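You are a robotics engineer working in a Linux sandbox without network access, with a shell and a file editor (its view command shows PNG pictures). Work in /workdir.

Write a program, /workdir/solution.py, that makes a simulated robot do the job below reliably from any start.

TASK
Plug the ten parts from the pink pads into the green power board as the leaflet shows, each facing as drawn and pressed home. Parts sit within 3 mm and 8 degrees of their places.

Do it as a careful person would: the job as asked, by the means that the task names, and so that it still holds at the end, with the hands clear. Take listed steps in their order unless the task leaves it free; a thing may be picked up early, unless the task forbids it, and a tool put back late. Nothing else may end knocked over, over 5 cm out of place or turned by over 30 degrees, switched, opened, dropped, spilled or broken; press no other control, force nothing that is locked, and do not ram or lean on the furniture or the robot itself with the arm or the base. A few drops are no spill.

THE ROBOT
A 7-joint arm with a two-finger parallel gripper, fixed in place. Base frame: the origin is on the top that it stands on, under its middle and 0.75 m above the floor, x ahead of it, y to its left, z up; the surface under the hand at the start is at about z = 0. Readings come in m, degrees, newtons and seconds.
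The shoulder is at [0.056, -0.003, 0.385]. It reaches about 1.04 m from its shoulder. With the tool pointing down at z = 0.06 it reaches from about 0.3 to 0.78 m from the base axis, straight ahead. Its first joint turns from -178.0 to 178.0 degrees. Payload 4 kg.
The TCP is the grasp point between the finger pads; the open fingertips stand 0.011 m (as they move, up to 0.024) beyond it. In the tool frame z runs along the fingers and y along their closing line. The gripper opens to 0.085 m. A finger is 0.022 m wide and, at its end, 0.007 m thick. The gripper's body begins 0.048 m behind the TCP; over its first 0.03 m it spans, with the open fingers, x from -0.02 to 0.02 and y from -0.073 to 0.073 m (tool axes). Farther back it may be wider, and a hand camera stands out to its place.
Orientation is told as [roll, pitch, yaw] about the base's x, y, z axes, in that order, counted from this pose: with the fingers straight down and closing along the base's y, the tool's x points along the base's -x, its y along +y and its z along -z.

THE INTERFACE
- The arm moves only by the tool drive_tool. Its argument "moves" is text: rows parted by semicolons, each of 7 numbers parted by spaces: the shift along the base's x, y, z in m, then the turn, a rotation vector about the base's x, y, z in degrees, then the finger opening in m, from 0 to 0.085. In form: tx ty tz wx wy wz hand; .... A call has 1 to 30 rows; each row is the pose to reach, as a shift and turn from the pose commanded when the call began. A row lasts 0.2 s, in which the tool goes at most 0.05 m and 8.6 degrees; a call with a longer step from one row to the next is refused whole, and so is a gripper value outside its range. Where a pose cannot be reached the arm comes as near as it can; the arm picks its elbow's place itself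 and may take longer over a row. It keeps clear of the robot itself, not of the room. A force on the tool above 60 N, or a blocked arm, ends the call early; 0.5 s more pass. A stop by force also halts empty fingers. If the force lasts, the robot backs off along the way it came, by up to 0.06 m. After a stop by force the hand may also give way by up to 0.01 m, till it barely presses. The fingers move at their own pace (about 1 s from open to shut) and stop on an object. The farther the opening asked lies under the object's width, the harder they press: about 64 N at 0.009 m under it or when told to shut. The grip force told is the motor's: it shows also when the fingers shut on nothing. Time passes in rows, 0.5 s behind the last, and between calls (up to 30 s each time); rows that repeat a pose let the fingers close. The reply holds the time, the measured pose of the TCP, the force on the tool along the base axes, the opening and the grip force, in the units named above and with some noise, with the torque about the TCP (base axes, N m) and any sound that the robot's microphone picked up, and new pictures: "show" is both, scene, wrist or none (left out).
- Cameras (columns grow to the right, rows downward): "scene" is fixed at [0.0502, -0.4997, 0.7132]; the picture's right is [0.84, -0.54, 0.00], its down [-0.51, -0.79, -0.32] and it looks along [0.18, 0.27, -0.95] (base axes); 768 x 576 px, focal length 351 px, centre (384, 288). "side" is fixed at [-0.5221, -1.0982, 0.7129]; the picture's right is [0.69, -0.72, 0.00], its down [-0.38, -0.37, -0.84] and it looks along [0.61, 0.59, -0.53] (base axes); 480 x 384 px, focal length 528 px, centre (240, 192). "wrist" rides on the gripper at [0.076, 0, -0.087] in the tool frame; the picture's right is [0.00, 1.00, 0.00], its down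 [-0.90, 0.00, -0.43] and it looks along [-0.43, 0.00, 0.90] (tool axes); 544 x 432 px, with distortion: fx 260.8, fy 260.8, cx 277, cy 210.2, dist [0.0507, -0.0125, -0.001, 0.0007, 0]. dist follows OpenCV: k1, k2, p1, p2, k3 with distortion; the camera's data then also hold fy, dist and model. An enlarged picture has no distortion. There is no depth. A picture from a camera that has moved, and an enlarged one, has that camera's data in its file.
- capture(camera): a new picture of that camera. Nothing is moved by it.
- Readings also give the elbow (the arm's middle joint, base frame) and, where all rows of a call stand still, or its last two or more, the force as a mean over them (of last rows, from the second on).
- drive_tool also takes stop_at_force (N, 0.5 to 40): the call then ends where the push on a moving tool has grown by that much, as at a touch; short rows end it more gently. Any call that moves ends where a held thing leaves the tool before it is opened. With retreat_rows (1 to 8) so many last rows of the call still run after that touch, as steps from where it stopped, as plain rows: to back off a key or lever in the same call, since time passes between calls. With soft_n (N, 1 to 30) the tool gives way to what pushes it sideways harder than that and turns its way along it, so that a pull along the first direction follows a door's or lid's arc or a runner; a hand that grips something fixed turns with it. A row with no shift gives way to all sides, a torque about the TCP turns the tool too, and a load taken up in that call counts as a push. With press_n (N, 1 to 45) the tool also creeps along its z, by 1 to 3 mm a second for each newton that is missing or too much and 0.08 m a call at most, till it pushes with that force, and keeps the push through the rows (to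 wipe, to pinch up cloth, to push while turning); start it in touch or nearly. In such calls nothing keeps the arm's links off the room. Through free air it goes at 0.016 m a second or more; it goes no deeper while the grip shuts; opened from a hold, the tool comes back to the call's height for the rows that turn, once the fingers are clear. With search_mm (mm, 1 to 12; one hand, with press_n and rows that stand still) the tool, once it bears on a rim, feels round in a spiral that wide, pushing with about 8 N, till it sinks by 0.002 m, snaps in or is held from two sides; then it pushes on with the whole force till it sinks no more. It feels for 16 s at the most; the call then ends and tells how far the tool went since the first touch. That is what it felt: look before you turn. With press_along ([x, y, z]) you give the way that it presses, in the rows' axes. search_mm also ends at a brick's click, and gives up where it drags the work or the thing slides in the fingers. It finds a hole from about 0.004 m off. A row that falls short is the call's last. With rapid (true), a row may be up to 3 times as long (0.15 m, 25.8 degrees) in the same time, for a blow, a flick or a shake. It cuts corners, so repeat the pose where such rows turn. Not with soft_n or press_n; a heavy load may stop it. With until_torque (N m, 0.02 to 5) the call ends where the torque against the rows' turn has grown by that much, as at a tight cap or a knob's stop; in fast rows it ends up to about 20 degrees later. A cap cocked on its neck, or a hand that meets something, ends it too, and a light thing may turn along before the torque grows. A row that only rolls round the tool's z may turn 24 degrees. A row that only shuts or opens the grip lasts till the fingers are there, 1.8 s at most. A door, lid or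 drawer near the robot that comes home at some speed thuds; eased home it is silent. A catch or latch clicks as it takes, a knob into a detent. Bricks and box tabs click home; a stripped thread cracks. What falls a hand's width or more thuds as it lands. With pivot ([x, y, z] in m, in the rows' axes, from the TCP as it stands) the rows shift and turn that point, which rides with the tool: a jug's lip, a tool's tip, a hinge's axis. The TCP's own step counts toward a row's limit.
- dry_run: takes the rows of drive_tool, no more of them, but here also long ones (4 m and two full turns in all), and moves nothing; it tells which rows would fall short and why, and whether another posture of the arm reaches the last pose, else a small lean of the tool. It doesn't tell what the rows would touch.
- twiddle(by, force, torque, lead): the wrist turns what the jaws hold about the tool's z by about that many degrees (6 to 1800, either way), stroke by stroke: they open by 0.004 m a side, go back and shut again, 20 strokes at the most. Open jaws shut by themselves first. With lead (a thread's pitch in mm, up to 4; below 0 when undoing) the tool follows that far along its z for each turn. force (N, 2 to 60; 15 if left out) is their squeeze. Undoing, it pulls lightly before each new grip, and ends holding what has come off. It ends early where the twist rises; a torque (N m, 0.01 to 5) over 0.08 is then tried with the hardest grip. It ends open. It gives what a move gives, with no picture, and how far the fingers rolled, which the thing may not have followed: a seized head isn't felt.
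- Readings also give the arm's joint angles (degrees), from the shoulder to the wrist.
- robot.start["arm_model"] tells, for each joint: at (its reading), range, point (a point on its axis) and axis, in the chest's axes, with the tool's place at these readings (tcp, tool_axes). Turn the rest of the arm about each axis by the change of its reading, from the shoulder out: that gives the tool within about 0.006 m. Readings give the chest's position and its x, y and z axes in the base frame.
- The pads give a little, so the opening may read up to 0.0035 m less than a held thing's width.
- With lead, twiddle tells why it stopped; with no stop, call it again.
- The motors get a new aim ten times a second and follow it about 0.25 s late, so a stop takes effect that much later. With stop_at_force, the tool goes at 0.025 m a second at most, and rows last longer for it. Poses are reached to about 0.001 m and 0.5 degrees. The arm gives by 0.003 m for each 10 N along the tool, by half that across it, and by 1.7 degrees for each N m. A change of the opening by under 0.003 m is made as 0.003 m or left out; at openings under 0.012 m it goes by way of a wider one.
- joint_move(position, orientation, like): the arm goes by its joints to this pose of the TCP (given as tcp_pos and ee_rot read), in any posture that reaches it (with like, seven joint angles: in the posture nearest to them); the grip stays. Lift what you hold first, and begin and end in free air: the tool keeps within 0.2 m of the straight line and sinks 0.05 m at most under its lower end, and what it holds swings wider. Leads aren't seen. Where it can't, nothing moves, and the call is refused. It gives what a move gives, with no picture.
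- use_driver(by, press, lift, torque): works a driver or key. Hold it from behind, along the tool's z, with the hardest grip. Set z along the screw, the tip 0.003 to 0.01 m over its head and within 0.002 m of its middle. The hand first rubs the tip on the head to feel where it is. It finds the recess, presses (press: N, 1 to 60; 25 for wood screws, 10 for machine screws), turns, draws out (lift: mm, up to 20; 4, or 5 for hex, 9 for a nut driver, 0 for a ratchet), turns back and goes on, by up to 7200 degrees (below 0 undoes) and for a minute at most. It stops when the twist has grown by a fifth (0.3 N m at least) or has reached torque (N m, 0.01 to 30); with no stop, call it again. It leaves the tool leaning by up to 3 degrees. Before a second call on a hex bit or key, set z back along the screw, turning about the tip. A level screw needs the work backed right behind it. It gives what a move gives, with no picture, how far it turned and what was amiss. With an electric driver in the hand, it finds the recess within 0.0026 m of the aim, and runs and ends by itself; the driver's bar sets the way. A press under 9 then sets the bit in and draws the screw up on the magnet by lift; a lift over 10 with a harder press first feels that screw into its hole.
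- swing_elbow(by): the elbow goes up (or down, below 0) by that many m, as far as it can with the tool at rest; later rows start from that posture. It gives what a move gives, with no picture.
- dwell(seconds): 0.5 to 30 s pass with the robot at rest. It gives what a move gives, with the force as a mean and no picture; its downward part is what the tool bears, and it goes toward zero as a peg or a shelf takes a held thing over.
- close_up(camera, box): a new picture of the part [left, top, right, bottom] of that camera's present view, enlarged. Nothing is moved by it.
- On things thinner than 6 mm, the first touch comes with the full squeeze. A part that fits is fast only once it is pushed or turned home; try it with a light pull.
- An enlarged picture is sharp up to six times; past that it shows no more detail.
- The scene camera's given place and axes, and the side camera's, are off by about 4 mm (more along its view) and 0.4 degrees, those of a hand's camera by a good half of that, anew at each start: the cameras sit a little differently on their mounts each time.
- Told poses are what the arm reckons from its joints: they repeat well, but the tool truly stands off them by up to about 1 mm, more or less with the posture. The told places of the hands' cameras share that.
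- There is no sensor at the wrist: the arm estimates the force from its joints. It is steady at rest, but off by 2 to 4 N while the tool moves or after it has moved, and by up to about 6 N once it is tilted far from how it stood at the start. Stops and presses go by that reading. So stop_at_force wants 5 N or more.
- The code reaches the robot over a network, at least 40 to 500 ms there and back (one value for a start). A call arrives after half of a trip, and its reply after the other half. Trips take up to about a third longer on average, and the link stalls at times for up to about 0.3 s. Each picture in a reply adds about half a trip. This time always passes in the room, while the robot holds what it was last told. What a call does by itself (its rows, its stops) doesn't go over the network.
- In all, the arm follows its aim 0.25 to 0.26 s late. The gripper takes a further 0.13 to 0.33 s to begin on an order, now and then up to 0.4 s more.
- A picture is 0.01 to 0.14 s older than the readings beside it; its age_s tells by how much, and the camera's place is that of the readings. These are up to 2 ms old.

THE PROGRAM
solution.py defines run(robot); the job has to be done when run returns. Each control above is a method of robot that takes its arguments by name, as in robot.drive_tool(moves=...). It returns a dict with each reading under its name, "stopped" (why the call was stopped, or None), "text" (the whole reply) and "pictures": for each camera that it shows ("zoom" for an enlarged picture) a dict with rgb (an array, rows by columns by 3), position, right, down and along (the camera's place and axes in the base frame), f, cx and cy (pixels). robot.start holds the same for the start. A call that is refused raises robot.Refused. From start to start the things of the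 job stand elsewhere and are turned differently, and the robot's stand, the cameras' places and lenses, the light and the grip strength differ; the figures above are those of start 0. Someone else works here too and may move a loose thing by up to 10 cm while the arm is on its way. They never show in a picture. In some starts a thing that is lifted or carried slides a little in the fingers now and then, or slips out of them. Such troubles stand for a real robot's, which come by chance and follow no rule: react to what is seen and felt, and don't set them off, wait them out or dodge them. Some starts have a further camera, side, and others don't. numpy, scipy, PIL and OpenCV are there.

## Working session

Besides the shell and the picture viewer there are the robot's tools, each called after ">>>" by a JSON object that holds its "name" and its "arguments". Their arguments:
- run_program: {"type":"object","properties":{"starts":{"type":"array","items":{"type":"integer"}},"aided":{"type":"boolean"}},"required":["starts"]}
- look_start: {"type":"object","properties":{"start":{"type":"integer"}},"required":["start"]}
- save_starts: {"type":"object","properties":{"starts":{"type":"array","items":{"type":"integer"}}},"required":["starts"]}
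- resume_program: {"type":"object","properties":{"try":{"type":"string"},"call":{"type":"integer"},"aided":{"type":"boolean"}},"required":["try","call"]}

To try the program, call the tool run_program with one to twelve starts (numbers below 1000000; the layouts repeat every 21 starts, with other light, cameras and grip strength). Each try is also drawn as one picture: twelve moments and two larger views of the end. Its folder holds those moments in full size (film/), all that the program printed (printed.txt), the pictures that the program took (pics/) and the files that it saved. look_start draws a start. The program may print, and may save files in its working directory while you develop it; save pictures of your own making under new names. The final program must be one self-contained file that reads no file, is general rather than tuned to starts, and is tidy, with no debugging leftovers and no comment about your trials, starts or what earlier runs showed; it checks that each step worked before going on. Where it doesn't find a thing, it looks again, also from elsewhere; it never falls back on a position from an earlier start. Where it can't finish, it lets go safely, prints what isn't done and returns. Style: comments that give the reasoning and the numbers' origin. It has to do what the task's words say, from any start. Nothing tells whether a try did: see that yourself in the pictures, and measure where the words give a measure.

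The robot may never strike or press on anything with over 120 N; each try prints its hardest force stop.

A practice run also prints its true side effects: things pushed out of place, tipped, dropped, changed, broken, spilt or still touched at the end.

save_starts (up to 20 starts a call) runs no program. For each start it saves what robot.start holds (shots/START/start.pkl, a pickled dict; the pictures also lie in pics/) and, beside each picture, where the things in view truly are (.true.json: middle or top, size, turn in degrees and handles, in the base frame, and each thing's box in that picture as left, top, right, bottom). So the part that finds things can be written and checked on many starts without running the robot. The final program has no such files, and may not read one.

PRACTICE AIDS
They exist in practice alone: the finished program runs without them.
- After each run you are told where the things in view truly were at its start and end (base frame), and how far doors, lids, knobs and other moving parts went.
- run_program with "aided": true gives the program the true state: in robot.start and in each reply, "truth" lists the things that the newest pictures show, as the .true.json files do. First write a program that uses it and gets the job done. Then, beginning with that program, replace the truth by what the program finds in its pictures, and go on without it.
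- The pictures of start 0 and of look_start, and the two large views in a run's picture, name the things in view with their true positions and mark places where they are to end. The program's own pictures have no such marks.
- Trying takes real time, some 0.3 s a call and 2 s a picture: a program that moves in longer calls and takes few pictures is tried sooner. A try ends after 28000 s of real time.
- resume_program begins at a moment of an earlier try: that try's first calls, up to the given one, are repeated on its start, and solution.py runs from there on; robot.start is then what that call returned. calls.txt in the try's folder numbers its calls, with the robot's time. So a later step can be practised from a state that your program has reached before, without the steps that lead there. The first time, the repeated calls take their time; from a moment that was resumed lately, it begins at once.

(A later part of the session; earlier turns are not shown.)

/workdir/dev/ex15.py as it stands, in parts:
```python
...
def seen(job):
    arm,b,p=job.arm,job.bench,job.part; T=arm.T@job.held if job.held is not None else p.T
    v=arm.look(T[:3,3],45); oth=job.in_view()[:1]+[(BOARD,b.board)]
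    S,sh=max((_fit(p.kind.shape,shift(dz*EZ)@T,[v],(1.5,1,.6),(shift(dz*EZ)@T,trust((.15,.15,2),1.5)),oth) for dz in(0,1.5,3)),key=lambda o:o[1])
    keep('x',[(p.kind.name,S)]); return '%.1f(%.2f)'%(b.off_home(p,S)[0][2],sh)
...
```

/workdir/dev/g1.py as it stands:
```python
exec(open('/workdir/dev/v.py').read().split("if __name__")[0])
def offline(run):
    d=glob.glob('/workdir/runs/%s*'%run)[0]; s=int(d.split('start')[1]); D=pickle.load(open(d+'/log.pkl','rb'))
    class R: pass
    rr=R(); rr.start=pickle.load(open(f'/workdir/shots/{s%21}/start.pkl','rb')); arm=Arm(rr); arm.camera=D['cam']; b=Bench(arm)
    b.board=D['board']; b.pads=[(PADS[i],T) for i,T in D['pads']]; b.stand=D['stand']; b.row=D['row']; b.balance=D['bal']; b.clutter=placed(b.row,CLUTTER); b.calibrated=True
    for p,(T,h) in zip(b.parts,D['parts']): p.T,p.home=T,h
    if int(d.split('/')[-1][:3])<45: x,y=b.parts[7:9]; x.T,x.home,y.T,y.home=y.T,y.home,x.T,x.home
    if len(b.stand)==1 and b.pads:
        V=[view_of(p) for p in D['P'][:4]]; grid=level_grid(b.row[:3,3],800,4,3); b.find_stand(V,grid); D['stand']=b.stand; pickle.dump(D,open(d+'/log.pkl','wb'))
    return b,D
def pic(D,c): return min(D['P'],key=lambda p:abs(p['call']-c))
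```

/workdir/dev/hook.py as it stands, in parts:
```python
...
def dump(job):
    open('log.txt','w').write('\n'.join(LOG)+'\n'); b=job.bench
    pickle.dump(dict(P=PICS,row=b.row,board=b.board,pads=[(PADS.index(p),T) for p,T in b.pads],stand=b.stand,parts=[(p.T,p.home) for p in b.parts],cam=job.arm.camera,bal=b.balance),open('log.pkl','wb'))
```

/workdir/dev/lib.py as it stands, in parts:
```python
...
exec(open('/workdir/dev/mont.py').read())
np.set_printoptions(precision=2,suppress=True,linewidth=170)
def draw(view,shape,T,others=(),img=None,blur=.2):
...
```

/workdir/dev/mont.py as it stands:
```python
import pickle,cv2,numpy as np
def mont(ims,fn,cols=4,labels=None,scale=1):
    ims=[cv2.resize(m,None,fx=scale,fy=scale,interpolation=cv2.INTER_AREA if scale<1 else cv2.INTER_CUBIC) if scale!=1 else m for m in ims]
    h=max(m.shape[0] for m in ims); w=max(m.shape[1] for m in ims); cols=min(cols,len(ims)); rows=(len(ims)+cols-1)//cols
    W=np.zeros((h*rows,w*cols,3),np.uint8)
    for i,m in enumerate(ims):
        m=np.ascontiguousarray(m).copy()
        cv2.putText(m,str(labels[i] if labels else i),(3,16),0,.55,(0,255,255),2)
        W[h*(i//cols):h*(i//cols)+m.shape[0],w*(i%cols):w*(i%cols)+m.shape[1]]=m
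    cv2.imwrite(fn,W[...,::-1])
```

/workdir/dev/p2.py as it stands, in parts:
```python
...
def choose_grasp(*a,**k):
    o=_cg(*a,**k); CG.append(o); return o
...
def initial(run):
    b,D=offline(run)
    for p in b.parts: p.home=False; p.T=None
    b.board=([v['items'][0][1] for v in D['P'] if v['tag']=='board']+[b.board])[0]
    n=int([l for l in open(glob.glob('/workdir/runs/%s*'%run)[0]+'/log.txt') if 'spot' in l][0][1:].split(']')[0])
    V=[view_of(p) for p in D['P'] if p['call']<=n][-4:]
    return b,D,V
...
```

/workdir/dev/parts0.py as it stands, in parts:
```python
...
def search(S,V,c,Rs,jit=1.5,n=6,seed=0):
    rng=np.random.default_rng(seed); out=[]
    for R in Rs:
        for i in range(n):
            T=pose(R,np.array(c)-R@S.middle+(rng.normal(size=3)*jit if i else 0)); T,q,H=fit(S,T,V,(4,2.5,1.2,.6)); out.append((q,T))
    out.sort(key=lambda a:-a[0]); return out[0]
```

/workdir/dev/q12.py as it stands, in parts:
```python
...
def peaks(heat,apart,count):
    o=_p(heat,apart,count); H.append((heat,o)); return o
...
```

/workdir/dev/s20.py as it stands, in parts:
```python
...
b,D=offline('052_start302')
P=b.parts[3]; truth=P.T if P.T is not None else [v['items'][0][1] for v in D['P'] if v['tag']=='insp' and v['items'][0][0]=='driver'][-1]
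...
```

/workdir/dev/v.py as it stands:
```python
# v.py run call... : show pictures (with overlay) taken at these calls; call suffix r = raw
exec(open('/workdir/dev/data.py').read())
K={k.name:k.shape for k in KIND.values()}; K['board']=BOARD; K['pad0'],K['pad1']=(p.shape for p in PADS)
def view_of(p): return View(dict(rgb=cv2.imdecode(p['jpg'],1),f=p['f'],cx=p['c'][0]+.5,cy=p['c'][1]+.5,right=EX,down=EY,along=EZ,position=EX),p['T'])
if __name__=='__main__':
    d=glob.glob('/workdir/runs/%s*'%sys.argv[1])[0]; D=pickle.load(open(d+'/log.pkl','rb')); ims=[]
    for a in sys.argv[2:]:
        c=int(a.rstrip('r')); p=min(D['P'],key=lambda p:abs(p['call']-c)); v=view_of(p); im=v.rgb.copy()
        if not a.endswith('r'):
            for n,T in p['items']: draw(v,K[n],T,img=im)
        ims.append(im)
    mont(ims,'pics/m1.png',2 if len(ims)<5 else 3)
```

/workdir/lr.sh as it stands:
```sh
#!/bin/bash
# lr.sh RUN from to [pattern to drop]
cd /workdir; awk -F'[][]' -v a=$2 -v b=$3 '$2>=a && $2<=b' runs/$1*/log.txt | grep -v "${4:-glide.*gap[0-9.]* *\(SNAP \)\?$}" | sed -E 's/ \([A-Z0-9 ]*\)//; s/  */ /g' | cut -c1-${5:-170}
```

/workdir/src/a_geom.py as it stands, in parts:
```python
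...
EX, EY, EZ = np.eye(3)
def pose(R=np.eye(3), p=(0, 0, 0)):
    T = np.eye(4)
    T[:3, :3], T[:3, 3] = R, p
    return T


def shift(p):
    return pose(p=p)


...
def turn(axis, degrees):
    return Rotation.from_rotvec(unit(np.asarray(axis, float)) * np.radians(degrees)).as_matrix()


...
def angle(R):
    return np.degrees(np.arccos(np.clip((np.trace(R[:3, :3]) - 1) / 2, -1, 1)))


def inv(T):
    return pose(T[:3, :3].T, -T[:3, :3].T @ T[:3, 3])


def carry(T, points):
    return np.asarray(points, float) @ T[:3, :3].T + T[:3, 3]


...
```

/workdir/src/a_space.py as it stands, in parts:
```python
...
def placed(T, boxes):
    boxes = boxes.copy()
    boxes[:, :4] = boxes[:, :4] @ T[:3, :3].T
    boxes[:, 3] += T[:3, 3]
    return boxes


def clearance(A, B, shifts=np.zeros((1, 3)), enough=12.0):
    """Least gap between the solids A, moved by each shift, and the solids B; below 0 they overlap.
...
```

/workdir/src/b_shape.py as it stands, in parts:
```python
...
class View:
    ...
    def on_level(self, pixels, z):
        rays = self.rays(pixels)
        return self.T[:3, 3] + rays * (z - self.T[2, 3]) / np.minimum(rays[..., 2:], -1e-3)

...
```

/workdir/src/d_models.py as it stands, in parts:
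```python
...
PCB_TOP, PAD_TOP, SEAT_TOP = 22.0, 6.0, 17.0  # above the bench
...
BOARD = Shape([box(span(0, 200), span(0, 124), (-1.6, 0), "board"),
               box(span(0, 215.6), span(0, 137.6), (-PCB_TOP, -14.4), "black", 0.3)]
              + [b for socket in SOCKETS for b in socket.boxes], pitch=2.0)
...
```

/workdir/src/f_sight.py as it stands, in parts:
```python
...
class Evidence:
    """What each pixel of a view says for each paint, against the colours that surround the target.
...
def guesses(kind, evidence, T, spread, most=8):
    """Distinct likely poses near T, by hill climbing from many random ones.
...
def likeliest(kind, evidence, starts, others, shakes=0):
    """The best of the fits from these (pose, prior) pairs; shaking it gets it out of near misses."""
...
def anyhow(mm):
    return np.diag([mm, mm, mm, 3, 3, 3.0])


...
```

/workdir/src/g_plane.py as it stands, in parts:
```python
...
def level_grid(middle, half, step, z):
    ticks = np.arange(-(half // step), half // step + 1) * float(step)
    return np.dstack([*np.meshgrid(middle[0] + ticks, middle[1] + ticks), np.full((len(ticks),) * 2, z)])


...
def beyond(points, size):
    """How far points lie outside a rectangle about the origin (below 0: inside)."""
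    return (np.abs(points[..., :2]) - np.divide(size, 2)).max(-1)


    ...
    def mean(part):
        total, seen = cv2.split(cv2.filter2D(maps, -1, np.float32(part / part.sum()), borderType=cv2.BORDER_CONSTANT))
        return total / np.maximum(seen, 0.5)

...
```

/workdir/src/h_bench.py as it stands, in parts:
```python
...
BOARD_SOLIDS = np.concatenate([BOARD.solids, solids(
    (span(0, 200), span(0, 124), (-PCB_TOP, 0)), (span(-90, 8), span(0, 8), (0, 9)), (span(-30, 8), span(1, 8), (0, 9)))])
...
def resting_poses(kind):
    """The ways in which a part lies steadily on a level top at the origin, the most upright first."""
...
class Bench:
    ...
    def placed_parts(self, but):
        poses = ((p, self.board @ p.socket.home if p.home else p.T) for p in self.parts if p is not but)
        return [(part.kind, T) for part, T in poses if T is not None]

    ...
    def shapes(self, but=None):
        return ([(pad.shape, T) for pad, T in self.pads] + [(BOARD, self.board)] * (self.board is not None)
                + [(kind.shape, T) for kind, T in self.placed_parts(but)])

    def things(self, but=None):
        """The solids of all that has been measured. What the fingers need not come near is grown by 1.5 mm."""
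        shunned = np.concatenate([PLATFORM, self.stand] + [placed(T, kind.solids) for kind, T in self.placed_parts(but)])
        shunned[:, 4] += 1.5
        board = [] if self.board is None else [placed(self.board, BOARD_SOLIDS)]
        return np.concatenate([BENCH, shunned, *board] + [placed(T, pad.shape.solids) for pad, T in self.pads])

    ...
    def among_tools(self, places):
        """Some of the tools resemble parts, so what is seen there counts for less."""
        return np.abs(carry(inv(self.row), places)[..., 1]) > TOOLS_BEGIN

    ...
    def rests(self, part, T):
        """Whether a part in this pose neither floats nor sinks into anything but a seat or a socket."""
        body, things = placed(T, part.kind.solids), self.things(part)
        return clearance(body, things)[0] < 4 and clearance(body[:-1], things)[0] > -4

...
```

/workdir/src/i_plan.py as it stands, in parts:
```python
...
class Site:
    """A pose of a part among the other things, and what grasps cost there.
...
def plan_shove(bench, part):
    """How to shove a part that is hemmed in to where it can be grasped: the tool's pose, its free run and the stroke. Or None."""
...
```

```bash
cd /workdir && cat src/e_arm.py
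```

```text
# ----------------------------------------------------------------------------
# The arm
# ----------------------------------------------------------------------------

class Mishap(Exception):
    """A step did not work; the job looks again and tries anew."""


class Slipped(Mishap):
    """The part has left the fingers."""


class Moved(Mishap):
    """The board or a pad is no longer where it was."""


class Unseen(Mishap):
    """The held part does not show as it should."""


class Lost(Mishap):
    """A part is not to be found, or not to be got at."""


TOOL_DOWN = np.diag([-1.0, 1.0, -1.0])
CAMERA = pose(np.array([[0, 1, 0], [-0.9026, 0, -0.4305], [-0.4305, 0, 0.9026]]).T, (76, 0, -87))
# The camera sees the fingertips 34 degrees off the tool's axis; a sight at 11 degrees is well clear of them.
SIGHT = turn(EY, -11) @ EZ
ROOM = 10.0  # that the hand keeps from all things on its way from one place to another


class Joints:
    """Forward and inverse kinematics, from the arm's own description. Angles in radians."""

    # Degrees kept from each joint's end stop, so that the short straight moves never meet one.
    SPARE = np.array([8, 6, 8, 2, 10, 4, 10])

    def __init__(self, start):
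        model = start["arm_model"]
        chest = pose(np.array(start["chest axes"]).T, 1000 * np.array(start["chest position"]))
        self.at, self.limits = np.radians(model["at"]), np.radians(model["range"])
        self.points = carry(chest, 1000 * np.array(model["point"]))
        self.axes = unit(np.array(model["axis"]) @ chest[:3, :3].T)
        self.tool = chest @ pose(squared_up(np.array(model["tool_axes"]).T), 1000 * np.array(model["tcp"]))
        upright, points, _ = self.forward(np.zeros(7))
        self.shoulder, self.upright = np.r_[points[0, :2], points[1, 2]], upright[:3, :3]
        self.upper, self.fore, self.hand = np.diff([*points[1::2, 2], upright[2, 3]])

    def forward(self, q):
        """The tool's pose, and a point on each joint's axis with that axis."""
        T, points, axes = np.eye(4), [], []
        turns = Rotation.from_rotvec(self.axes * (q - self.at)[:, None]).as_matrix()
        for R, point, axis in zip(turns, self.points, self.axes):
            points.append(carry(T, point))
            axes.append(T[:3, :3] @ axis)
            T = T @ pose(R, point - R @ point)
        return T @ self.tool, np.array(points), np.array(axes)

    def follow(self, q, T):
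        """The posture nearest to q that reaches T, or None."""
        for _ in range(10):
            now, points, axes = self.forward(q)
            error = difference(T, now) * [1, 1, 1, 300, 300, 300]
            if np.abs(error).max() < 0.3:
                return q if (self.room(q) > self.SPARE / 2).all() else None
            J = np.c_[np.cross(axes, now[:3, 3] - points), 300 * axes].T
            q = q + J.T @ np.linalg.solve(J @ J.T + 10 * np.eye(6), error)
        return None

    def room(self, q):
        return np.degrees(np.minimum(q - self.limits[:, 0], self.limits[:, 1] - q))

    def best(self, T, near=None):
        """The easiest posture for T and its cost (inf: out of reach), taking the links as straight."""
        reach = T[:3, 3] - self.hand * T[:3, 2] - self.shoulder
        d = np.linalg.norm(reach)
        bend = (d * d - self.upper ** 2 - self.fore ** 2) / (2 * self.upper * self.fore)
        if not -1 < bend < 0.95:  # an elbow straighter than 18 degrees moves the tool poorly
            return None, np.inf
        # The elbow lies on a circle about the line from shoulder to wrist; keep it on the upper half.
        swing = np.radians(np.arange(-60, 61, 5.0))[:, None]
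        out = (d * d + self.upper ** 2 - self.fore ** 2) / (2 * d)
        aside = unit(np.cross(reach, EZ))
        elbow = reach * out / d + np.sqrt(self.upper ** 2 - out ** 2) * (
            np.cos(swing) * np.cross(aside, reach / d) + np.sin(swing) * aside)
        z3, z4 = elbow / self.upper, (reach - elbow) / self.fore
        hinge = unit(np.cross(z3, z4))

        def euler(M):
            return np.stack([np.arctan2(M[:, 1, 2], M[:, 0, 2]), np.arccos(np.clip(M[:, 2, 2], -1, 1)),
                             np.arctan2(M[:, 2, 1], -M[:, 2, 0])], 1)

        shoulder = euler(np.stack([np.cross(hinge, z3), hinge, z3], 2)) * [1, 1, -1]
        wrist = euler(np.stack([np.cross(hinge, z4), hinge, z4], 1) @ T[:3, :3] @ self.upright.T) * [-1, 1, -1]
        q = np.concatenate([np.c_[shoulder, np.full(len(swing), np.arccos(bend)), w]
                            for w in (wrist, wrist * [1, -1, 1] + [np.pi, 0, np.pi])])
        q = (q + np.pi) % (2 * np.pi) - np.pi
        room = self.room(q)
        cost = np.tile(swing[:, 0], 2) ** 2 + (np.maximum(1 - room / 30, 0) ** 2).sum(1) + (q[:, 5] < 0)
        cost += np.maximum(1 - np.abs(q[:, 5]) / 0.25, 0)  # a straight wrist spins at each small move
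        if near is not None:
            cost += 0.04 * ((q - near) ** 2).sum(1)
        cost[(room < self.SPARE).any(1)] = np.inf
        return q[cost.argmin()], cost.min()

    def posture(self, T, near=None):
        q, cost = self.best(T, near)
        return self.follow(q, T) if np.isfinite(cost) else None

    def between(self, a, b):
        """Postures from a to b, bent so that the tool keeps near the straight line and leans little."""
        A, B = self.forward(a)[0], self.forward(b)[0]
        way = []
        for share in np.linspace(0, 1, self.legs(a, b) + 1)[1:-1]:
            q = even = a + share * (b - a)
            wanted = A + share * (B - A)
            for _ in range(6):
                T, points, axes = self.forward(q)
                # A radian of lean counts as 150 mm of distance, a radian of any joint as 60.
                J = np.c_[np.cross(axes, T[:3, 3] - points), 150 * np.cross(axes, T[:3, 2]), 60 * np.eye(7)].T
                error = np.r_[wanted[:3, 3] - T[:3, 3], 150 * (unit(wanted[:3, 2]) - T[:3, 2]), 60 * (even - q)]
                q = np.clip(q + np.linalg.lstsq(J, error)[0], *(self.limits + np.radians(np.outer(self.SPARE, (0.5, -0.5)))).T)
            way.append(q)
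        return [a, *way, b]

    @staticmethod
    def legs(a, b):
        """Into how many joint moves to part a way so that the tool bows out by 30 mm at the most."""
        return int(np.ceil((np.abs(b - a) / np.radians([35, 25, 40, 35, 45, 40, 120])).max() - 0.01))

    def bulk(self, q, carried):
        """The solids of the forearm, and of all that the tool carries, in this posture."""
        T, points, axes = self.forward(q)
        along = unit(points[5] - points[3])
        across = unit(np.cross(axes[3], along))
        forearm = pose(np.array([across, np.cross(along, across), along]).T, points[3])
        return np.concatenate([placed(T, carried), placed(forearm, solids(((-52, 52), (-60, 60), (-50, self.fore))))])


class Arm:
    """The robot's controls in mm and poses. T is the tool as measured, aim as last commanded."""

    def __init__(self, robot):
        self.robot, self.joints = robot, Joints(robot.start)
        self.lens = robot.start["pictures"]["wrist"]
        self.camera = CAMERA
        self.snapped = False
        self.note(robot.start)
        self.aim, self.opening = self.T, min(self.gap, 85)

    def note(self, reply):
        self.T = pose(Rotation.from_euler("xyz", reply["ee_rot"], degrees=True).as_matrix() @ TOOL_DOWN,
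                      1000 * np.array(reply["tcp_pos"]))
        self.q, self.gap = np.radians(reply["joint angles"]), 1000 * reply["finger_gap"]
        self.force, self.squeeze = np.array(reply["force"]), reply["gripper_force"]
        heard = [line for line in reply["text"].splitlines() if line.startswith("heard")]
        self.snapped |= any(word in line for line in heard for word in ("snap", "click"))
        self.stopped = reply["stopped"]
        if self.stopped:
            self.aim = self.T
            if "left the tool" in self.stopped:
                raise Slipped("the part slipped out of the fingers")

    def glide(self, T, pace=20.0, opening=None, detour=(), **options):
        """Go straight to T at `pace` mm a row, after the shifts of a detour; tells whether the move ran to its end."""
        self.opening = self.opening if opening is None else opening
        step = difference(T, self.aim) * [1, 1, 1, *[180 / np.pi] * 3]
        count = int(np.clip(np.ceil(max(np.linalg.norm(step[:3]) / pace, np.linalg.norm(step[3:]) / 5)), 1, 27))
        shares = np.minimum(np.arange(1, count + 2) / count, 1)  # a last row at rest lets the arm settle
        steps = [np.r_[aside, 0, 0, 0] for aside in detour] + [share * step for share in shares]
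        rows = [np.r_[step[:3] / 1000, step[3:], self.opening / 1000] for step in steps]
        try:
            reply = self.robot.drive_tool(moves="; ".join(" ".join(f"{v:.5f}" for v in row) for row in rows), **options)
        except self.robot.Refused as refusal:
            raise Mishap(f"a move was refused: {refusal}")
        self.aim = T
        self.note(reply)
        return not self.stopped

    def settle(self, T, ways=(EX, EY), point=np.zeros(3)):
        """Go to T in free air, until a point of the tool is within 0.3 mm of its place along these ways.

        The arm makes no step under 1 mm, so it lands anywhere within 0.6 mm of its aim and cannot be
        nudged from there. It can step aside and land anew, though; about one landing in three is good.
        """
        if not np.allclose(T, self.aim):
            self.glide(T)
        drift = np.zeros(3)
        for count in range(12):
            error = carry(self.T, point) - carry(T, point)
            if np.linalg.norm(error + drift) > 4:
                raise Mishap("the tool fell short of its place")
            if np.linalg.norm(ways @ error) < 0.25 + 0.02 * count and np.linalg.norm(error) < 1:
                return
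            # What goes beyond that scatter, or comes again and again, is an error of the aim as kept here.
            error -= 0.75 * np.clip(error, -0.6, 0.6)
            self.aim, drift = shift(error) @ self.aim, drift + error
            self.glide(T, detour=[2.5 * unit(np.array([1, np.tan(2.4 * count)])[:len(ways)] @ ways)])

    def grip(self, opening):
        self.opening = float(np.clip(opening, 0, 85))
        self.note(self.robot.drive_tool(moves=f"0 0 0 0 0 0 {self.opening / 1000:.4f}"))

    def is_clear(self, postures, carried, obstacles):
        """Whether the hand has room all along the way through these postures."""
        way = [postures[0]]
        for a, b in zip(postures, postures[1:]):
            # No point of the hand is farther than these levers (mm) from each joint.
            count = int(np.abs(b - a) @ [700, 700, 500, 500, 300, 350, 110] / 25) + 2
            way += list(np.linspace(a, b, count)[1:])
        chunks = (np.concatenate([self.joints.bulk(q, carried) for q in way[first::4]]) for first in range(min(4, len(way))))
        return all(clearance(chunk, obstacles)[0] > ROOM for chunk in chunks)

    def escape(self, q, carried, obstacles):
        """The postures of the shortest straight way from a tight place to where the hand has room."""
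        ways = np.array([turn(EZ, azimuth) @ turn(EY, lean) @ EZ for lean in (0, 30, 60, 90) for azimuth in range(0, 360, 30)])
        steps = np.arange(0, 76, 5)[:, None, None] * ways
        gaps = clearance(self.joints.bulk(q, carried), obstacles, steps.reshape(-1, 3), ROOM + 4).reshape(len(steps), -1)
        gaps[np.minimum.accumulate(gaps) < min(gaps[0, 0] - 0.5, ROOM)] = -np.inf  # it must not get tighter first
        for row in (5, 10, 15) * int(gaps[0, 0] <= ROOM):
            for way in np.argsort(-gaps[row], kind="stable")[:(gaps[row] > ROOM + 1).sum()]:
                out = self.joints.follow(q, shift(steps[row, way]) @ self.joints.forward(q)[0])
                if out is not None and self.is_clear([out], carried, obstacles):
                    return [q, out]
        return [q]

    def exits(self, q, carried, obstacles):
        """Ways from a posture to ever more room, with their costs: up, and away from what is tall."""
        start = self.escape(q, carried, obstacles)
        yield 0, start
        q, tall = start[-1], obstacles[obstacles[:, 3, 2] > 45]
        for lift, aside in ((30, 0), (80, 0), (170, 0), (10, 60), (50, 120), (140, 120), (220, 220)):
            steps = np.array([turn(EZ, azimuth) @ (aside, 0, lift) for azimuth in range(0, 360, 30 if aside else 360)])
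            for step in steps[np.argsort(-clearance(self.joints.bulk(q, carried), tall, steps, 300))]:
                out = self.joints.follow(q, shift(step) @ self.joints.forward(q)[0])
                if out is not None and self.is_clear([q, out], carried, obstacles):
                    yield lift + 2 * aside, start + [out]
                    break

    def route(self, goal, carried, obstacles):
        """Postures that lead to the goal through free air, as low and as straight as will do."""
        ends = itertools.product(*(self.exits(q, carried, obstacles) for q in (self.q, goal)))
        ends = [(out, back[::-1]) for (m, out), (n, back) in sorted(ends, key=lambda pair: pair[0][0] + pair[1][0])]
        for out, back in ends:
            middle = self.joints.between(out[-1], back[0])
            if self.is_clear(middle, carried, obstacles):
                return out + middle[1:-1] + back
        # A detour leans the upper arm back and opens the elbow, which raises the hand.
        bends = np.random.default_rng(0).normal([0, -0.3, 0, -0.3, 0, 0.2, 0], [0.25, 0.2, 0.2, 0.3, 0.2, 0.4, 0.3], (300, 7))
        for bend, (out, back) in zip(sorted(bends, key=np.linalg.norm), itertools.cycle(ends[::-1][:12])):
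            middle = [out[-1], (out[-1] + back[0]) / 2 + bend, back[0]]
            if (self.joints.room(middle[1]) > 0).all() and self.is_clear(middle, carried, obstacles):
                return out + middle[1:-1] + back
        raise Mishap("no clear way for the arm")

    def travel(self, goal, obstacles, load=solids()):
        """Go to a posture by the joints, in legs so short that the robot keeps to the checked way."""
        way = self.route(goal, np.concatenate([hand(self.gap), load]), obstacles)
        for a, b in zip(way, way[1:]):
            for q in np.linspace(a, b, self.joints.legs(a, b) + 1)[1:]:
                T = self.joints.forward(q)[0]
                try:
                    reply = self.robot.joint_move(
                        position=(T[:3, 3] / 1000).tolist(), like=np.degrees(q).tolist(),
                        orientation=Rotation.from_matrix(T[:3, :3] @ TOOL_DOWN).as_euler("xyz", degrees=True).tolist())
                except self.robot.Refused:
                    self.glide(T)  # over one leg the straight way is much the same
                else:
                    self.aim = T
                    self.note(reply)
                if self.stopped or np.linalg.norm(self.T[:3, 3] - T[:3, 3]) > 10:
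                    raise Mishap(f"the arm did not get through: {self.stopped}")

    def face(self, target, distance, obstacles, taken=(), screens=solids(), load=solids()):
        """Bring the camera to where it sees the target past the screens, from another side than those taken."""
        options = []
        for lean, azimuth in itertools.product((14, 26, 38), range(0, 360, 30)):
            outward = turn(EZ, azimuth) @ turn(EY, lean)
            apart = min((np.degrees(np.arccos(min(outward[:, 2] @ unit(eye - target), 1))) for eye in taken), default=90)
            beam = placed(pose(outward, target), solids(((-4, 4), (-4, 4), (10, distance))))
            # Views 40 degrees apart fix the depth about as well as the other two directions.
            fault = max(40 - apart, 0) / 8 + abs(lean - 26) / 40 + (8 - clearance(beam, screens, enough=8)[0]) / 6
            for yaw in range(0, 360, 30):
                R = turn(EZ, yaw) @ TOOL_DOWN
                R = turn(np.cross(outward[:, 2], R @ SIGHT), np.degrees(np.arccos(-outward[:, 2] @ R @ SIGHT))) @ R
                T = pose(R, target + distance * outward[:, 2] - R @ CAMERA[:3, 3])
                q, cost = self.joints.best(T, self.q)
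                if np.isfinite(cost):
                    options.append((fault + cost + 0.15 * np.abs(q - self.q).sum(), T))
        carried = np.concatenate([hand(self.gap), load])
        for _, T in sorted(options, key=lambda option: option[0]):
            q = self.joints.posture(T, self.q)
            if q is not None and self.is_clear([q], carried, obstacles):
                return self.travel(q, obstacles, load)
        if distance > 350:
            raise Mishap("no place to look from")
        self.face(target, 1.3 * distance, obstacles, taken, screens, load)

    def look(self, target, width):
        """A picture from the hand camera, enlarged to show `width` mm across at the target."""
        x, y, z = carry(inv(self.T @ self.camera), target)
        whole = np.array(self.lens["rgb"].shape[1::-1], float)
        size = np.clip(width * self.lens["f"] / z / whole[0], 1 / 6, 0.95) * whole
        middle = self.lens["f"] * np.array([x, y]) / z + [self.lens["cx"], self.lens["cy"]]
        corner = np.clip(middle - size / 2, 0, whole - size)
        reply = self.robot.close_up(camera="wrist", box=np.r_[corner, corner + size].tolist())
        # The camera's place is taken from the tool's, so that what it sees is right for the fingers.
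        return View(reply["pictures"]["zoom"], self.T @ self.camera)
```

```bash
cd /workdir && ./lr.sh 052_start295 400 535 | cut -c1-200; cat dev/c8.py | head -40
```

```text
[405] inspect radio False -0.27/0.39 [300.8,-188.2,30.5]
[421] board [339.6,-268.7,22.0] -44.7
[432] spot missing []
[439] inspect radio True 0.35/0.81 [144.4,-159.3,17.3]
[440] pad 0.61 [-0.5,-0.2,-0.3]
[440] PLAN radio at [144.4,-159.3,17.3] tilt5 dir 1s w4.6 bite10.4 ax1 lean 16/15 camup tip [-0.7,-0.7,11.0]
[441] grip 10.6 -> 10.3 0N F [1.8,-0.6,1.6]
[450] grip 0.0 -> 4.6 66N F [-0.2,-1.5,3.2]
[451] held [-0.1,0.7,0.2] [0.4,-0.2,0.2] 0.37 grip 4.6 66N
[456] draw_out done
[456] pick done
[457] held [-0.1,0.7,0.2] [0.3,-0.2,0.1] 0.38 grip 4.6 65N
[461] board [-0.6,0.3,0.3] 0.61
[462] held [-0.2,0.7,0.2] [0.0,-0.3,0.6] 0.41 grip 4.6 65N
[464] board [0.2,-0.1,0.0] 0.57
[465] held [-0.0,-0.2,0.2] [1.2,-0.1,0.9] 0.41 grip 4.6 66N
[488] PUSH radio (-0.0,-0.0)5.3@0 2.9@0 0.4@0 -0.0@4 -0.0@11 -0.0@14 -0.0@21 [1/0.1] 0.1@25 [1/0.1] 0.1@32 [1/0.1] -0.0@36 [1/-0.0] -0.0@40 [1/-0.0] -0.0@47 [1/-0.1] -0.1
[489] held [-0.1,0.7,0.2] [0.3,-0.2,0.2] 0.40 grip 4.6 65N
[492] board [0.4,-0.1,0.3] 0.59
[493] held [-0.1,-0.2,0.2] [1.3,-0.1,0.9] 0.37 grip 4.6 65N
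[514] PUSH radio (-0.2,-0.2)5.4@0 2.5@1 0.1@0 -0.4@4 -0.5@10 -0.5@16 -0.4@19 -0.4@26 [1/-0.4] -0.4@30 [1/-0.4] -0.4@37 [1/-0.4] -0.4@41 [1/-0.4] -0.4@45 [1/-0.4] -0.3@52 
[515] held [-0.1,0.6,0.2] [0.4,-0.3,0.3] 0.40 grip 4.6 65N
[518] board [0.3,-0.4,-0.2] 0.57
[519] held [-0.1,0.7,0.2] [0.4,-0.3,0.1] 0.39 grip 4.6 66N
[528] PUSH radio (-1.2,-0.9)5.8@1 4.3@4 2.9@6 (-0.9,-0.9)0.7@8 (-0.8,-0.9)0.5@2 SNAP
[529] grip 10.6 -> 10.6 0N F [-0.5,-0.9,3.4]
[531] insert done
[532] board [0.1,0.5,0.1] 0.60
[533] shows_home radio True 0.72 [-0.0,-0.4,-0.0,0.7,-0.2,0.5]
import glob,re,numpy as np
rows=[]
for d in sorted(glob.glob('/workdir/runs/04[7-9]*')+glob.glob('/workdir/runs/05*')):
    L=open(d+'/log.txt').read().splitlines(); cur=None
    for l in L:
        m=re.search(r'inspect (.*?) \(.* True .* \[(.*),(.*),(.*)\]',l)
        if m: insp=float(m[4]); xy=float(m[2]),float(m[3])
        m=re.search(r'PLAN (.*?) \(.* at \[.*,(.*)\] tilt(\d+) dir .* lean (\d+)/(\d+) cam(\w+)',l)
        if m: cur=dict(n=m[1],z=float(m[2]),insp=insp,tilt=int(m[3]),lean=int(m[5]),cam=m[6],xy=xy,run=d[-3:],dz=0)
        elif 'PLAN' in l: cur=None
        m=re.search(r'held \[(.*?)\]',l)
        if m and cur: cur['dz']=float(m[1].split(',')[2])
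        if 'PUSH' in l and cur:
            m=re.search(r'\)(-?[\d.]+)@(-?\d+) \S+ SNAP',l)
            if m: rows.append(dict(cur,h=float(m[1]),F=int(m[2])))
            cur=None
S=[r for r in rows if r['tilt']<8 and abs(r['insp']-17)<2.5 and abs(r['dz'])<1 and r['F']<27]
for n in sorted({r['n'] for r in S})+['']:
    x,y=np.array([(r['insp']-17,r['h']) for r in S if n in r['n']]).T
    if len(x)>4: k=np.polyfit(x,y,1); print('%-12s n%3d insp %.2f+-%.2f  h %.2f+-%.2f slope %.2f resid %.2f  if clamped %.2f+-%.2f'%(n,len(x),x.mean(),x.std(),y.mean(),y.std(),k[0],(y-np.polyval(k,x)).std(),(y-x).mean(),(y-x).std()))
print([(r['run'],r['n'][:5],round(r['insp']-17,1),r['h']) for r in S if abs(r['insp']-17)>.9])
```

```bash
cd /workdir && cat dev/p2.py | head -30; cat > dev/s22.py <<'E'
exec(open('/workdir/dev/p2.py').read().split("if __name__")[0])
import collections
S=collections.defaultdict(list); F=collections.defaultdict(list)
for d in sorted(glob.glob('/workdir/runs/05[12]*')):
    run=d.split('/')[-1]; b,D,V=initial(run)
    for VV in (V[:2],V[2:4]):
        middles=[view.on_level(view.size / 2, 13) for view in VV]
        grid = level_grid(np.mean(middles, axis=0), 200 + np.ptp(middles, axis=0).max() / 2, 2, 13)
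        grid[beyond(carry(inv(b.board), grid), BOARD.size[:2]) < 0, 2] = PCB_TOP + 9
        ev=[Evidence(view, b.balance, middle, 0, b.shapes()) for view, middle in zip(VV, middles)]
        for kind in {p.kind for p in b.parts}:
            seats=[(T@s)[:3,3] for pad,T in b.pads for k,s in pad.seats]
            own=[(T@s)[:3,3] for pad,T in b.pads for k,s in pad.seats if k is kind]
            heat = sum(e.heat(kind, grid) for e in ev) * np.where(b.among_tools(grid), 0.5, 1)
            f=0
            for c in peaks(heat, kind.radius * 0.6, 6):
                p=grid[c]
                if min(np.linalg.norm((p-o)[:2]) for o in own)<kind.radius*.6: S[kind.name].append(heat[c])
                elif min(np.linalg.norm((p-o)[:2]) for o in seats)>35: f=max(f,heat[c])
            F[kind.name].append(f)
for k in F: print('%-14s true'%k,np.percentile(S[k],[0,10,50,90]).round(3),'false',np.percentile(F[k],[50,75,90,100]).round(3))
E
sed -i 's/precision=2/precision=3/' dev/lib.py; python dev/s22.py; sed -i 's/precision=3/precision=2/' dev/lib.py
```

```text
exec(open('/workdir/dev/g1.py').read())
_cg=choose_grasp; CG=[]
def choose_grasp(*a,**k):
    o=_cg(*a,**k); CG.append(o); return o
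def tell(p,g,site):
    goal,direct=site.T,site.threaded
    a,c=p.T@g.G,goal@g.G; cost=[o[0] for o in CG if o[1] is g][0]
    return 't%.0f %s c%.1f b%.1f ax%d %.0f/%.0f%s'%(slant(p.T[:3,2]),'DIR' if site.pushed else 'SEAT' if direct else 'two',cost,g.bite,np.abs(g.G[:3,1]).argmax(),slant(-a[:3,2]),slant(-c[:3,2]),'' if direct else ' z%.0f'%(carry(goal,p.kind.shape.corners)[:,2].min()))
def chain(b,p):
    out=[]; t=time.time()
    for k in range(5):
        CG[:]=[]
        g,site=plan(b,p)
        if g is None:
            try: tool,run,stroke=plan_shove(b,p) or 1/0
            except ZeroDivisionError: out.append("NOROOM"); break
            out.append('SHOVE%s run%.0f lean%.0f'%(stroke[:2].round(),run,slant(-tool[:3,2]))); p.T=shift(stroke)@p.T; continue
        out.append(tell(p,g,site)); goal=site.T
        if site.pushed: break
        if site.threaded: p.T=goal; continue
        p.T=shift((6-carry(goal,p.kind.shape.corners)[:,2].min())*EZ)@goal
        if p.kind in(CONTROLLER,DISPLAY) and abs(slant(p.T[:3,2])-90)<1:
            foot=carry(p.T,(0,-np.sign(p.T[2,1])*p.kind.shape.hi[:,1].max(),4.1)); p.T=shift(foot)@pose(turn(np.cross(EZ,p.T[:3,2]),8))@shift(-foot)@p.T
    return ' | '.join(out)+' %.0fs'%(time.time()-t)
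def initial(run):
    b,D=offline(run)
    for p in b.parts: p.home=False; p.T=None
    b.board=([v['items'][0][1] for v in D['P'] if v['tag']=='board']+[b.board])[0]
    n=int([l for l in open(glob.glob('/workdir/runs/%s*'%run)[0]+'/log.txt') if 'spot' in l][0][1:].split(']')[0])
    V=[view_of(p) for p in D['P'] if p['call']<=n][-4:]
radio          true [0.003 0.051 0.068 0.081] false [0.032 0.045 0.052 0.065]
controller     true [0.089 0.098 0.106 0.112] false [0.    0.088 0.103 0.11 ]
driver         true [0.107 0.118 0.134 0.154] false [0.018 0.029 0.042 0.072]Traceback (most recent call last):
  File "/workdir/dev/s22.py", line 21, in <module>
    for k in F: print('%-14s true'%k,np.percentile(S[k],[0,10,50,90]).round(3),'false',np.percentile(F[k],[50,75,90,100]).round(3))
                                     ~~~~~~~~~~~~~^^^^^^^^^^^^^^^^^^^
    return _quantile_unchecked(
        a, q, axis, out, overwrite_input, method, keepdims, weights)
    return _ureduce(a,
                    func=_quantile_ureduce_func,
    ...<5 lines>...
                    overwrite_input=overwrite_input,
                    method=method)
    r = func(a, **kwargs)
    result = _quantile(arr,
                       quantiles=q,
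    ...<2 lines>...
                       out=out,
                       weights=wgt)
    slices_having_nans = np.isnan(arr[-1, ...])
                                  ~~~^^^^^^^^^
IndexError: index -1 is out of bounds for axis 0 with size 0
```

```bash
cd /workdir && cat > dev/s23.py <<'E'
exec(open('/workdir/dev/s20.py').read().split("for calls")[0])
calls=[v['call'] for v in D['P'] if v['tag']=='insp' and v['items'][0][0]=='driver' and v['call']>1000]; print(calls)
for i,p in enumerate(b.parts): p.home=i!=3
kind=P.kind; rng=np.random.default_rng(1); ims=[]
for last in (1051,1082,1104,1135):
    V=[view_of(p) for p in D['P'] if p['call']<=last][-2:]
    for k in range(3):
        place=mid+rng.normal(0,3,3); others=b.shapes(P)
        ev=[Evidence(v,b.balance,place,kind.radius+3,others) for v in V]
        rough=shift(place-kind.shape.middle)
        f=likeliest(kind,ev,[(T,None) for T in [rough,*guesses(kind,ev,rough,anyhow(4))]],others,24)
        print(last,(place-mid).round(),round(f.share,2),round(f.match,2),round(angle(inv(truth)@f.T)))
    ims+=[V[0].rgb,V[1].rgb]
mont(ims[:6],'pics/m1.png',3)
E
python dev/s23.py
```

```text
[[   0.06    0.98   -0.21    6.43]
 [   0.23   -0.21   -0.95 -441.04]
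 [  -0.97    0.01   -0.24   32.79]
 [   0.      0.      0.      1.  ]]
[1044, 1046, 1048, 1051, 1073, 1076, 1079, 1082, 1095, 1101, 1104, 1126, 1129, 1132, 1135]
1051 [1. 2. 1.] 0.73 0.36 1
1051 [-4.  3.  1.] 0.73 0.36 1
1051 [-2.  2.  1.] 0.73 0.36 1
1082 [1. 0. 2.] 0.72 0.36 0
1082 [-2. -0. -1.] 0.72 0.35 0
1082 [ 2.  0. -1.] 0.53 0.26 174
1104 [-2. -1.  0.] 0.72 0.4 0
1104 [-1.  4.  3.] 0.72 0.4 0
1104 [-8. -6. -1.] 0.65 0.07 145
1135 [-1.  1.  1.] 0.72 0.42 0
1135 [ 6. -3. -1.] 0.21 0.01 101
1135 [6. 2. 2.] 0.72 0.41 0
```

View /workdir/pics/m1.png

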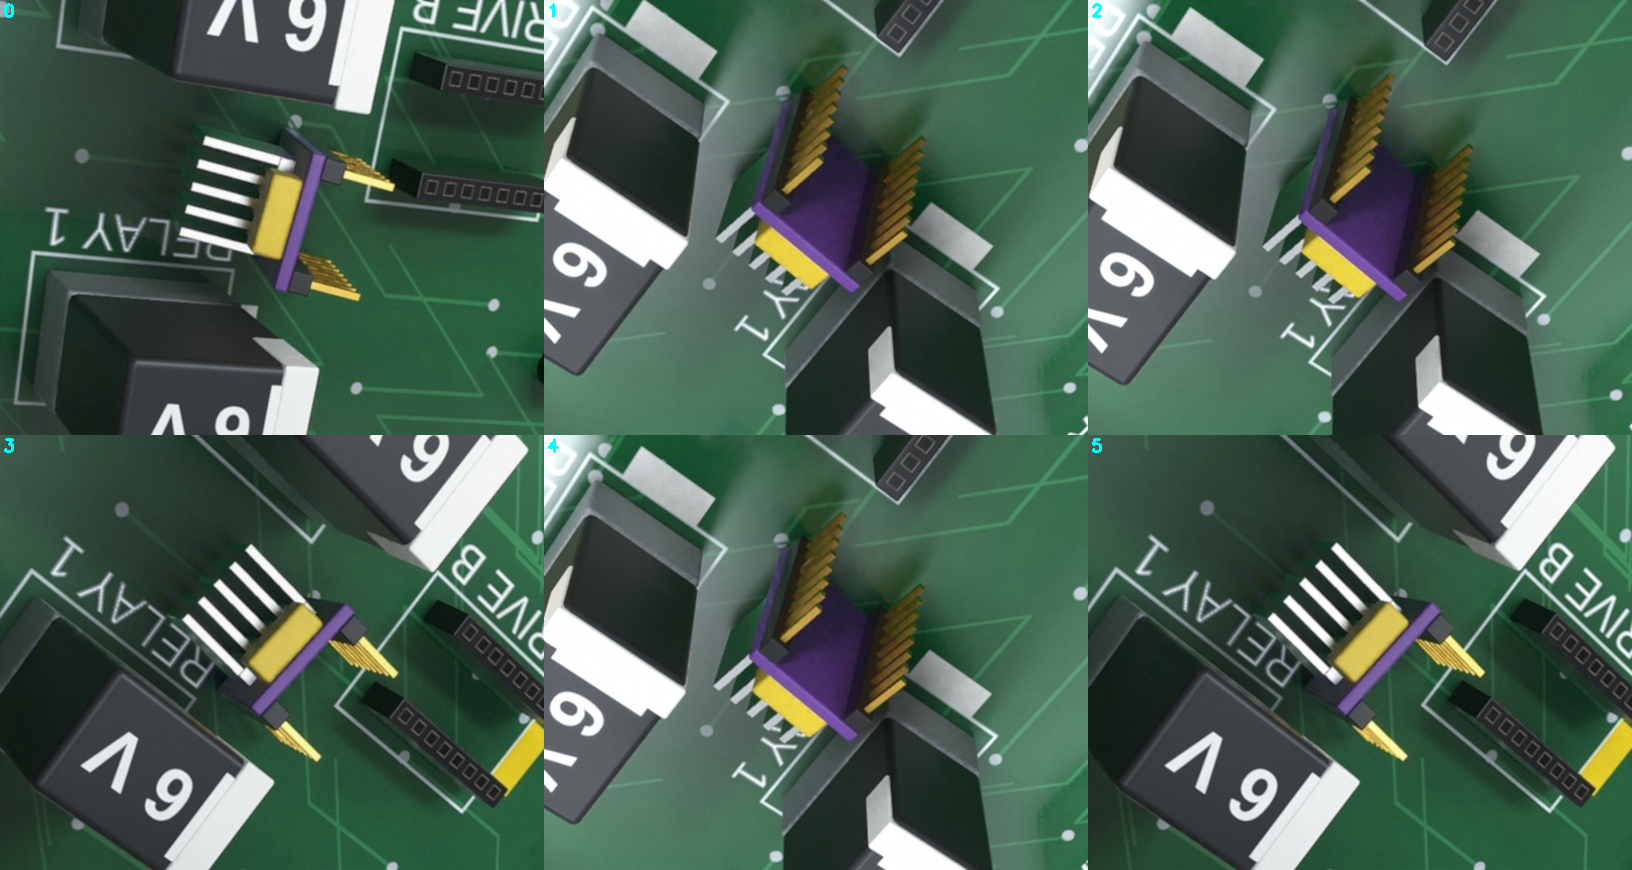

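```bash
cd /workdir && cat > dev/m1.py <<'E'
exec(open('/workdir/dev/g1.py').read())
runs=['052_start302','052_start298','052_start300']
N=int(sys.argv[1]); kinds=[int(a) for a in sys.argv[2].split(',')]
stuck=[]
for k in kinds:
    res=[]; t=time.time()
    for n in range(N):
        rng=np.random.default_rng(100*k+n); run=runs[n%3]
        b=BS[run] if run in globals().setdefault('BS',{}) else BS.setdefault(run,offline(run)[0])
        for i,p in enumerate(b.parts): p.home=i<k; p.T=None
        P=b.parts[k]; rests=resting_poses(P.kind); things=b.things(P)
        while True:
            T=b.board@pose(turn(EZ,rng.uniform(0,360)),(rng.uniform(-95,95),rng.uniform(-57,57),0))@rests[rng.integers(len(rests))]
            if clearance(placed(shift(.3*EZ)@T,P.kind.solids),things)[0]>-1.5 and clearance(placed(shift(.3*EZ)@T,P.kind.solids),placed(b.board,BOARD_SOLIDS))[0]>0: break
        P.T=T; s=Site(b,P,T)
        if choose_grasp(s,[s])[0]<np.inf: res.append('g'); continue
        sh=plan_shove(b,P)
        if sh is None: res.append('X'); stuck.append((run,k,T)); continue
        e=Site(b,P,shift(sh[2])@T); res.append('s' if choose_grasp(e,[e])[0]<np.inf else '?')
    print('%-14s'%P.kind.name,''.join(res),'%.0fs'%(time.time()-t),flush=True)
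pickle.dump(stuck,open('tmp/stuck_%s.pkl'%sys.argv[2],'wb'))
E
(OMP_NUM_THREADS=1 python dev/m1.py 30 0,2,3,5,7 > tmp/m1a.txt 2>&1 &); OMP_NUM_THREADS=1 timeout 560 python dev/m1.py 30 1,4,6,8,9; cat tmp/m1a.txt
```

```text
display        gggggggggggggggggggggggggggggg 16s
radio          gXXgXgg?X?gXggXXXggsXXXgXXgXX? 133s
relay          gggggggggggggggggXggXgggggggXg 94s
controller     gggggggggggggggggggggggggggggg 18s
driver         gggggggggggggggggggggggggggggg 8s
driver         gsgggggggggggggggggggggggXssgg 33s
relay          gggggggggggggggggggggggggggggg 36s
red fuse       XgXg?gXgggggX?g?ggg??sgggggggX 392s
```

```bash
cd /workdir && cat tmp/m1a.txt; python - <<'E'
import glob,re,pickle,numpy as np
n=0;sl=0
for d in sorted(glob.glob('/workdir/runs/04[3-9]*')+glob.glob('/workdir/runs/05*')):
    try: L=open(d+'/log.txt').read().splitlines()
    except: continue
    n+=1; out=[]; pend=False; seen=set()
    for l in L:
        if 'Slipped' in l and not pend: pend=True; sl+=1
        m=re.search(r'PLAN (NOROOM )?(.*?) \(.*?\) (at )?\[(.*?)\]( tilt(\d+))?',l)
        if m:
            z=float(m[4].split(',')[2])
            if z>21 and (m[1] or int(m[6])>15) and m[2] not in seen: out.append((m[2],'NOROOM' if m[1] else m[6],z,'slip' if pend else '')); seen.add(m[2])
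            pend=False
    if out: print(d[-12:],out)
print(n,'runs',sl,'slips')
E
```

```text
controller     gggggggggggggggggggggggggggggg 18s
driver         gggggggggggggggggggggggggggggg 8s
driver         gsgggggggggggggggggggggggXssgg 33s
relay          gggggggggggggggggggggggggggggg 36s
red fuse       XgXg?gXgggggX?g?ggg??sgggggggX 392s
046_start244 [('red fuse', '116', 30.2, 'slip')]
047_start257 [('display', '180', 30.4, 'slip')]
049_start277 [('red fuse', '87', 24.5, '')]
051_start275 [('red fuse', '87', 24.4, '')]
051_start279 [('controller', '149', 31.2, 'slip'), ('driver', '100', 30.3, 'slip')]
052_start297 [('relay', '105', 34.9, '')]
052_start302 [('driver', 'NOROOM', 32.9, '')]
052_start303 [('relay', '105', 35.0, 'slip')]
56 runs 20 slips
```

```bash
cd /workdir && pkill -f dev/m1.py; cat > dev/m2.py <<'E'
exec(open('/workdir/dev/g1.py').read())
runs=['052_start302','052_start298','052_start300']; BS={}
def case(k,n):
    rng=np.random.default_rng(100*k+n); run=runs[n%3]
    if run not in BS: BS[run]=offline(run)[0]
    b=BS[run]
    for i,p in enumerate(b.parts): p.home=i<k; p.T=None; p.shoves=[]
    P=b.parts[k]; rests=resting_poses(P.kind); things=b.things(P)
    while True:
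        T=b.board@pose(turn(EZ,rng.uniform(0,360)),(rng.uniform(-95,95),rng.uniform(-57,57),0))@rests[rng.integers(len(rests))]
        if clearance(placed(shift(.3*EZ)@T,P.kind.solids),things)[0]>-1.5 and clearance(placed(shift(.3*EZ)@T,P.kind.solids),placed(b.board,BOARD_SOLIDS))[0]>0: break
    P.T=T; return b,P
def top(b,P,extra=()):
    im=np.full((330,520,3),255,np.uint8)
    def dr(S,col,fill=True):
        for s in sorted(S,key=lambda s:s[3,2]):
            c=np.array([s[3]+(np.array(g)*s[4])@s[:3] for g in itertools.product((-1,1),repeat=3)])
            c=carry(inv(b.board),c); h=c[:,2].max(); px=cv2.convexHull((np.c_[c[:,0],-c[:,1]]*2.3+[260,165]).astype(np.int32))
            k=col or (int(max(230-5*h,0)),)*3
            cv2.fillConvexPoly(im,px,k) if fill else cv2.polylines(im,[px],True,k)
    dr(placed(b.board,BOARD_SOLIDS),None)
    for k,T in b.placed_parts(P): dr(placed(T,k.solids),None)
    dr(placed(P.T,P.kind.solids),(255,0,0))
    for S,col in extra: dr(S,col,False)
    return im
if __name__=='__main__':
    R='gXXgXgg?X?gXggXXXggsXXXgXXgXX?'; F='XgXg?gXgggggX?g?ggg??sgggggggX'
    ims=[top(*case(4,n)) for n,c in enumerate(R) if c=='X'][:7]+[top(*case(7,n)) for n,c in enumerate(F) if c=='X']
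    mont(ims,'pics/m1.png',3)
E
python dev/m2.py
```

```text
(no output)
```

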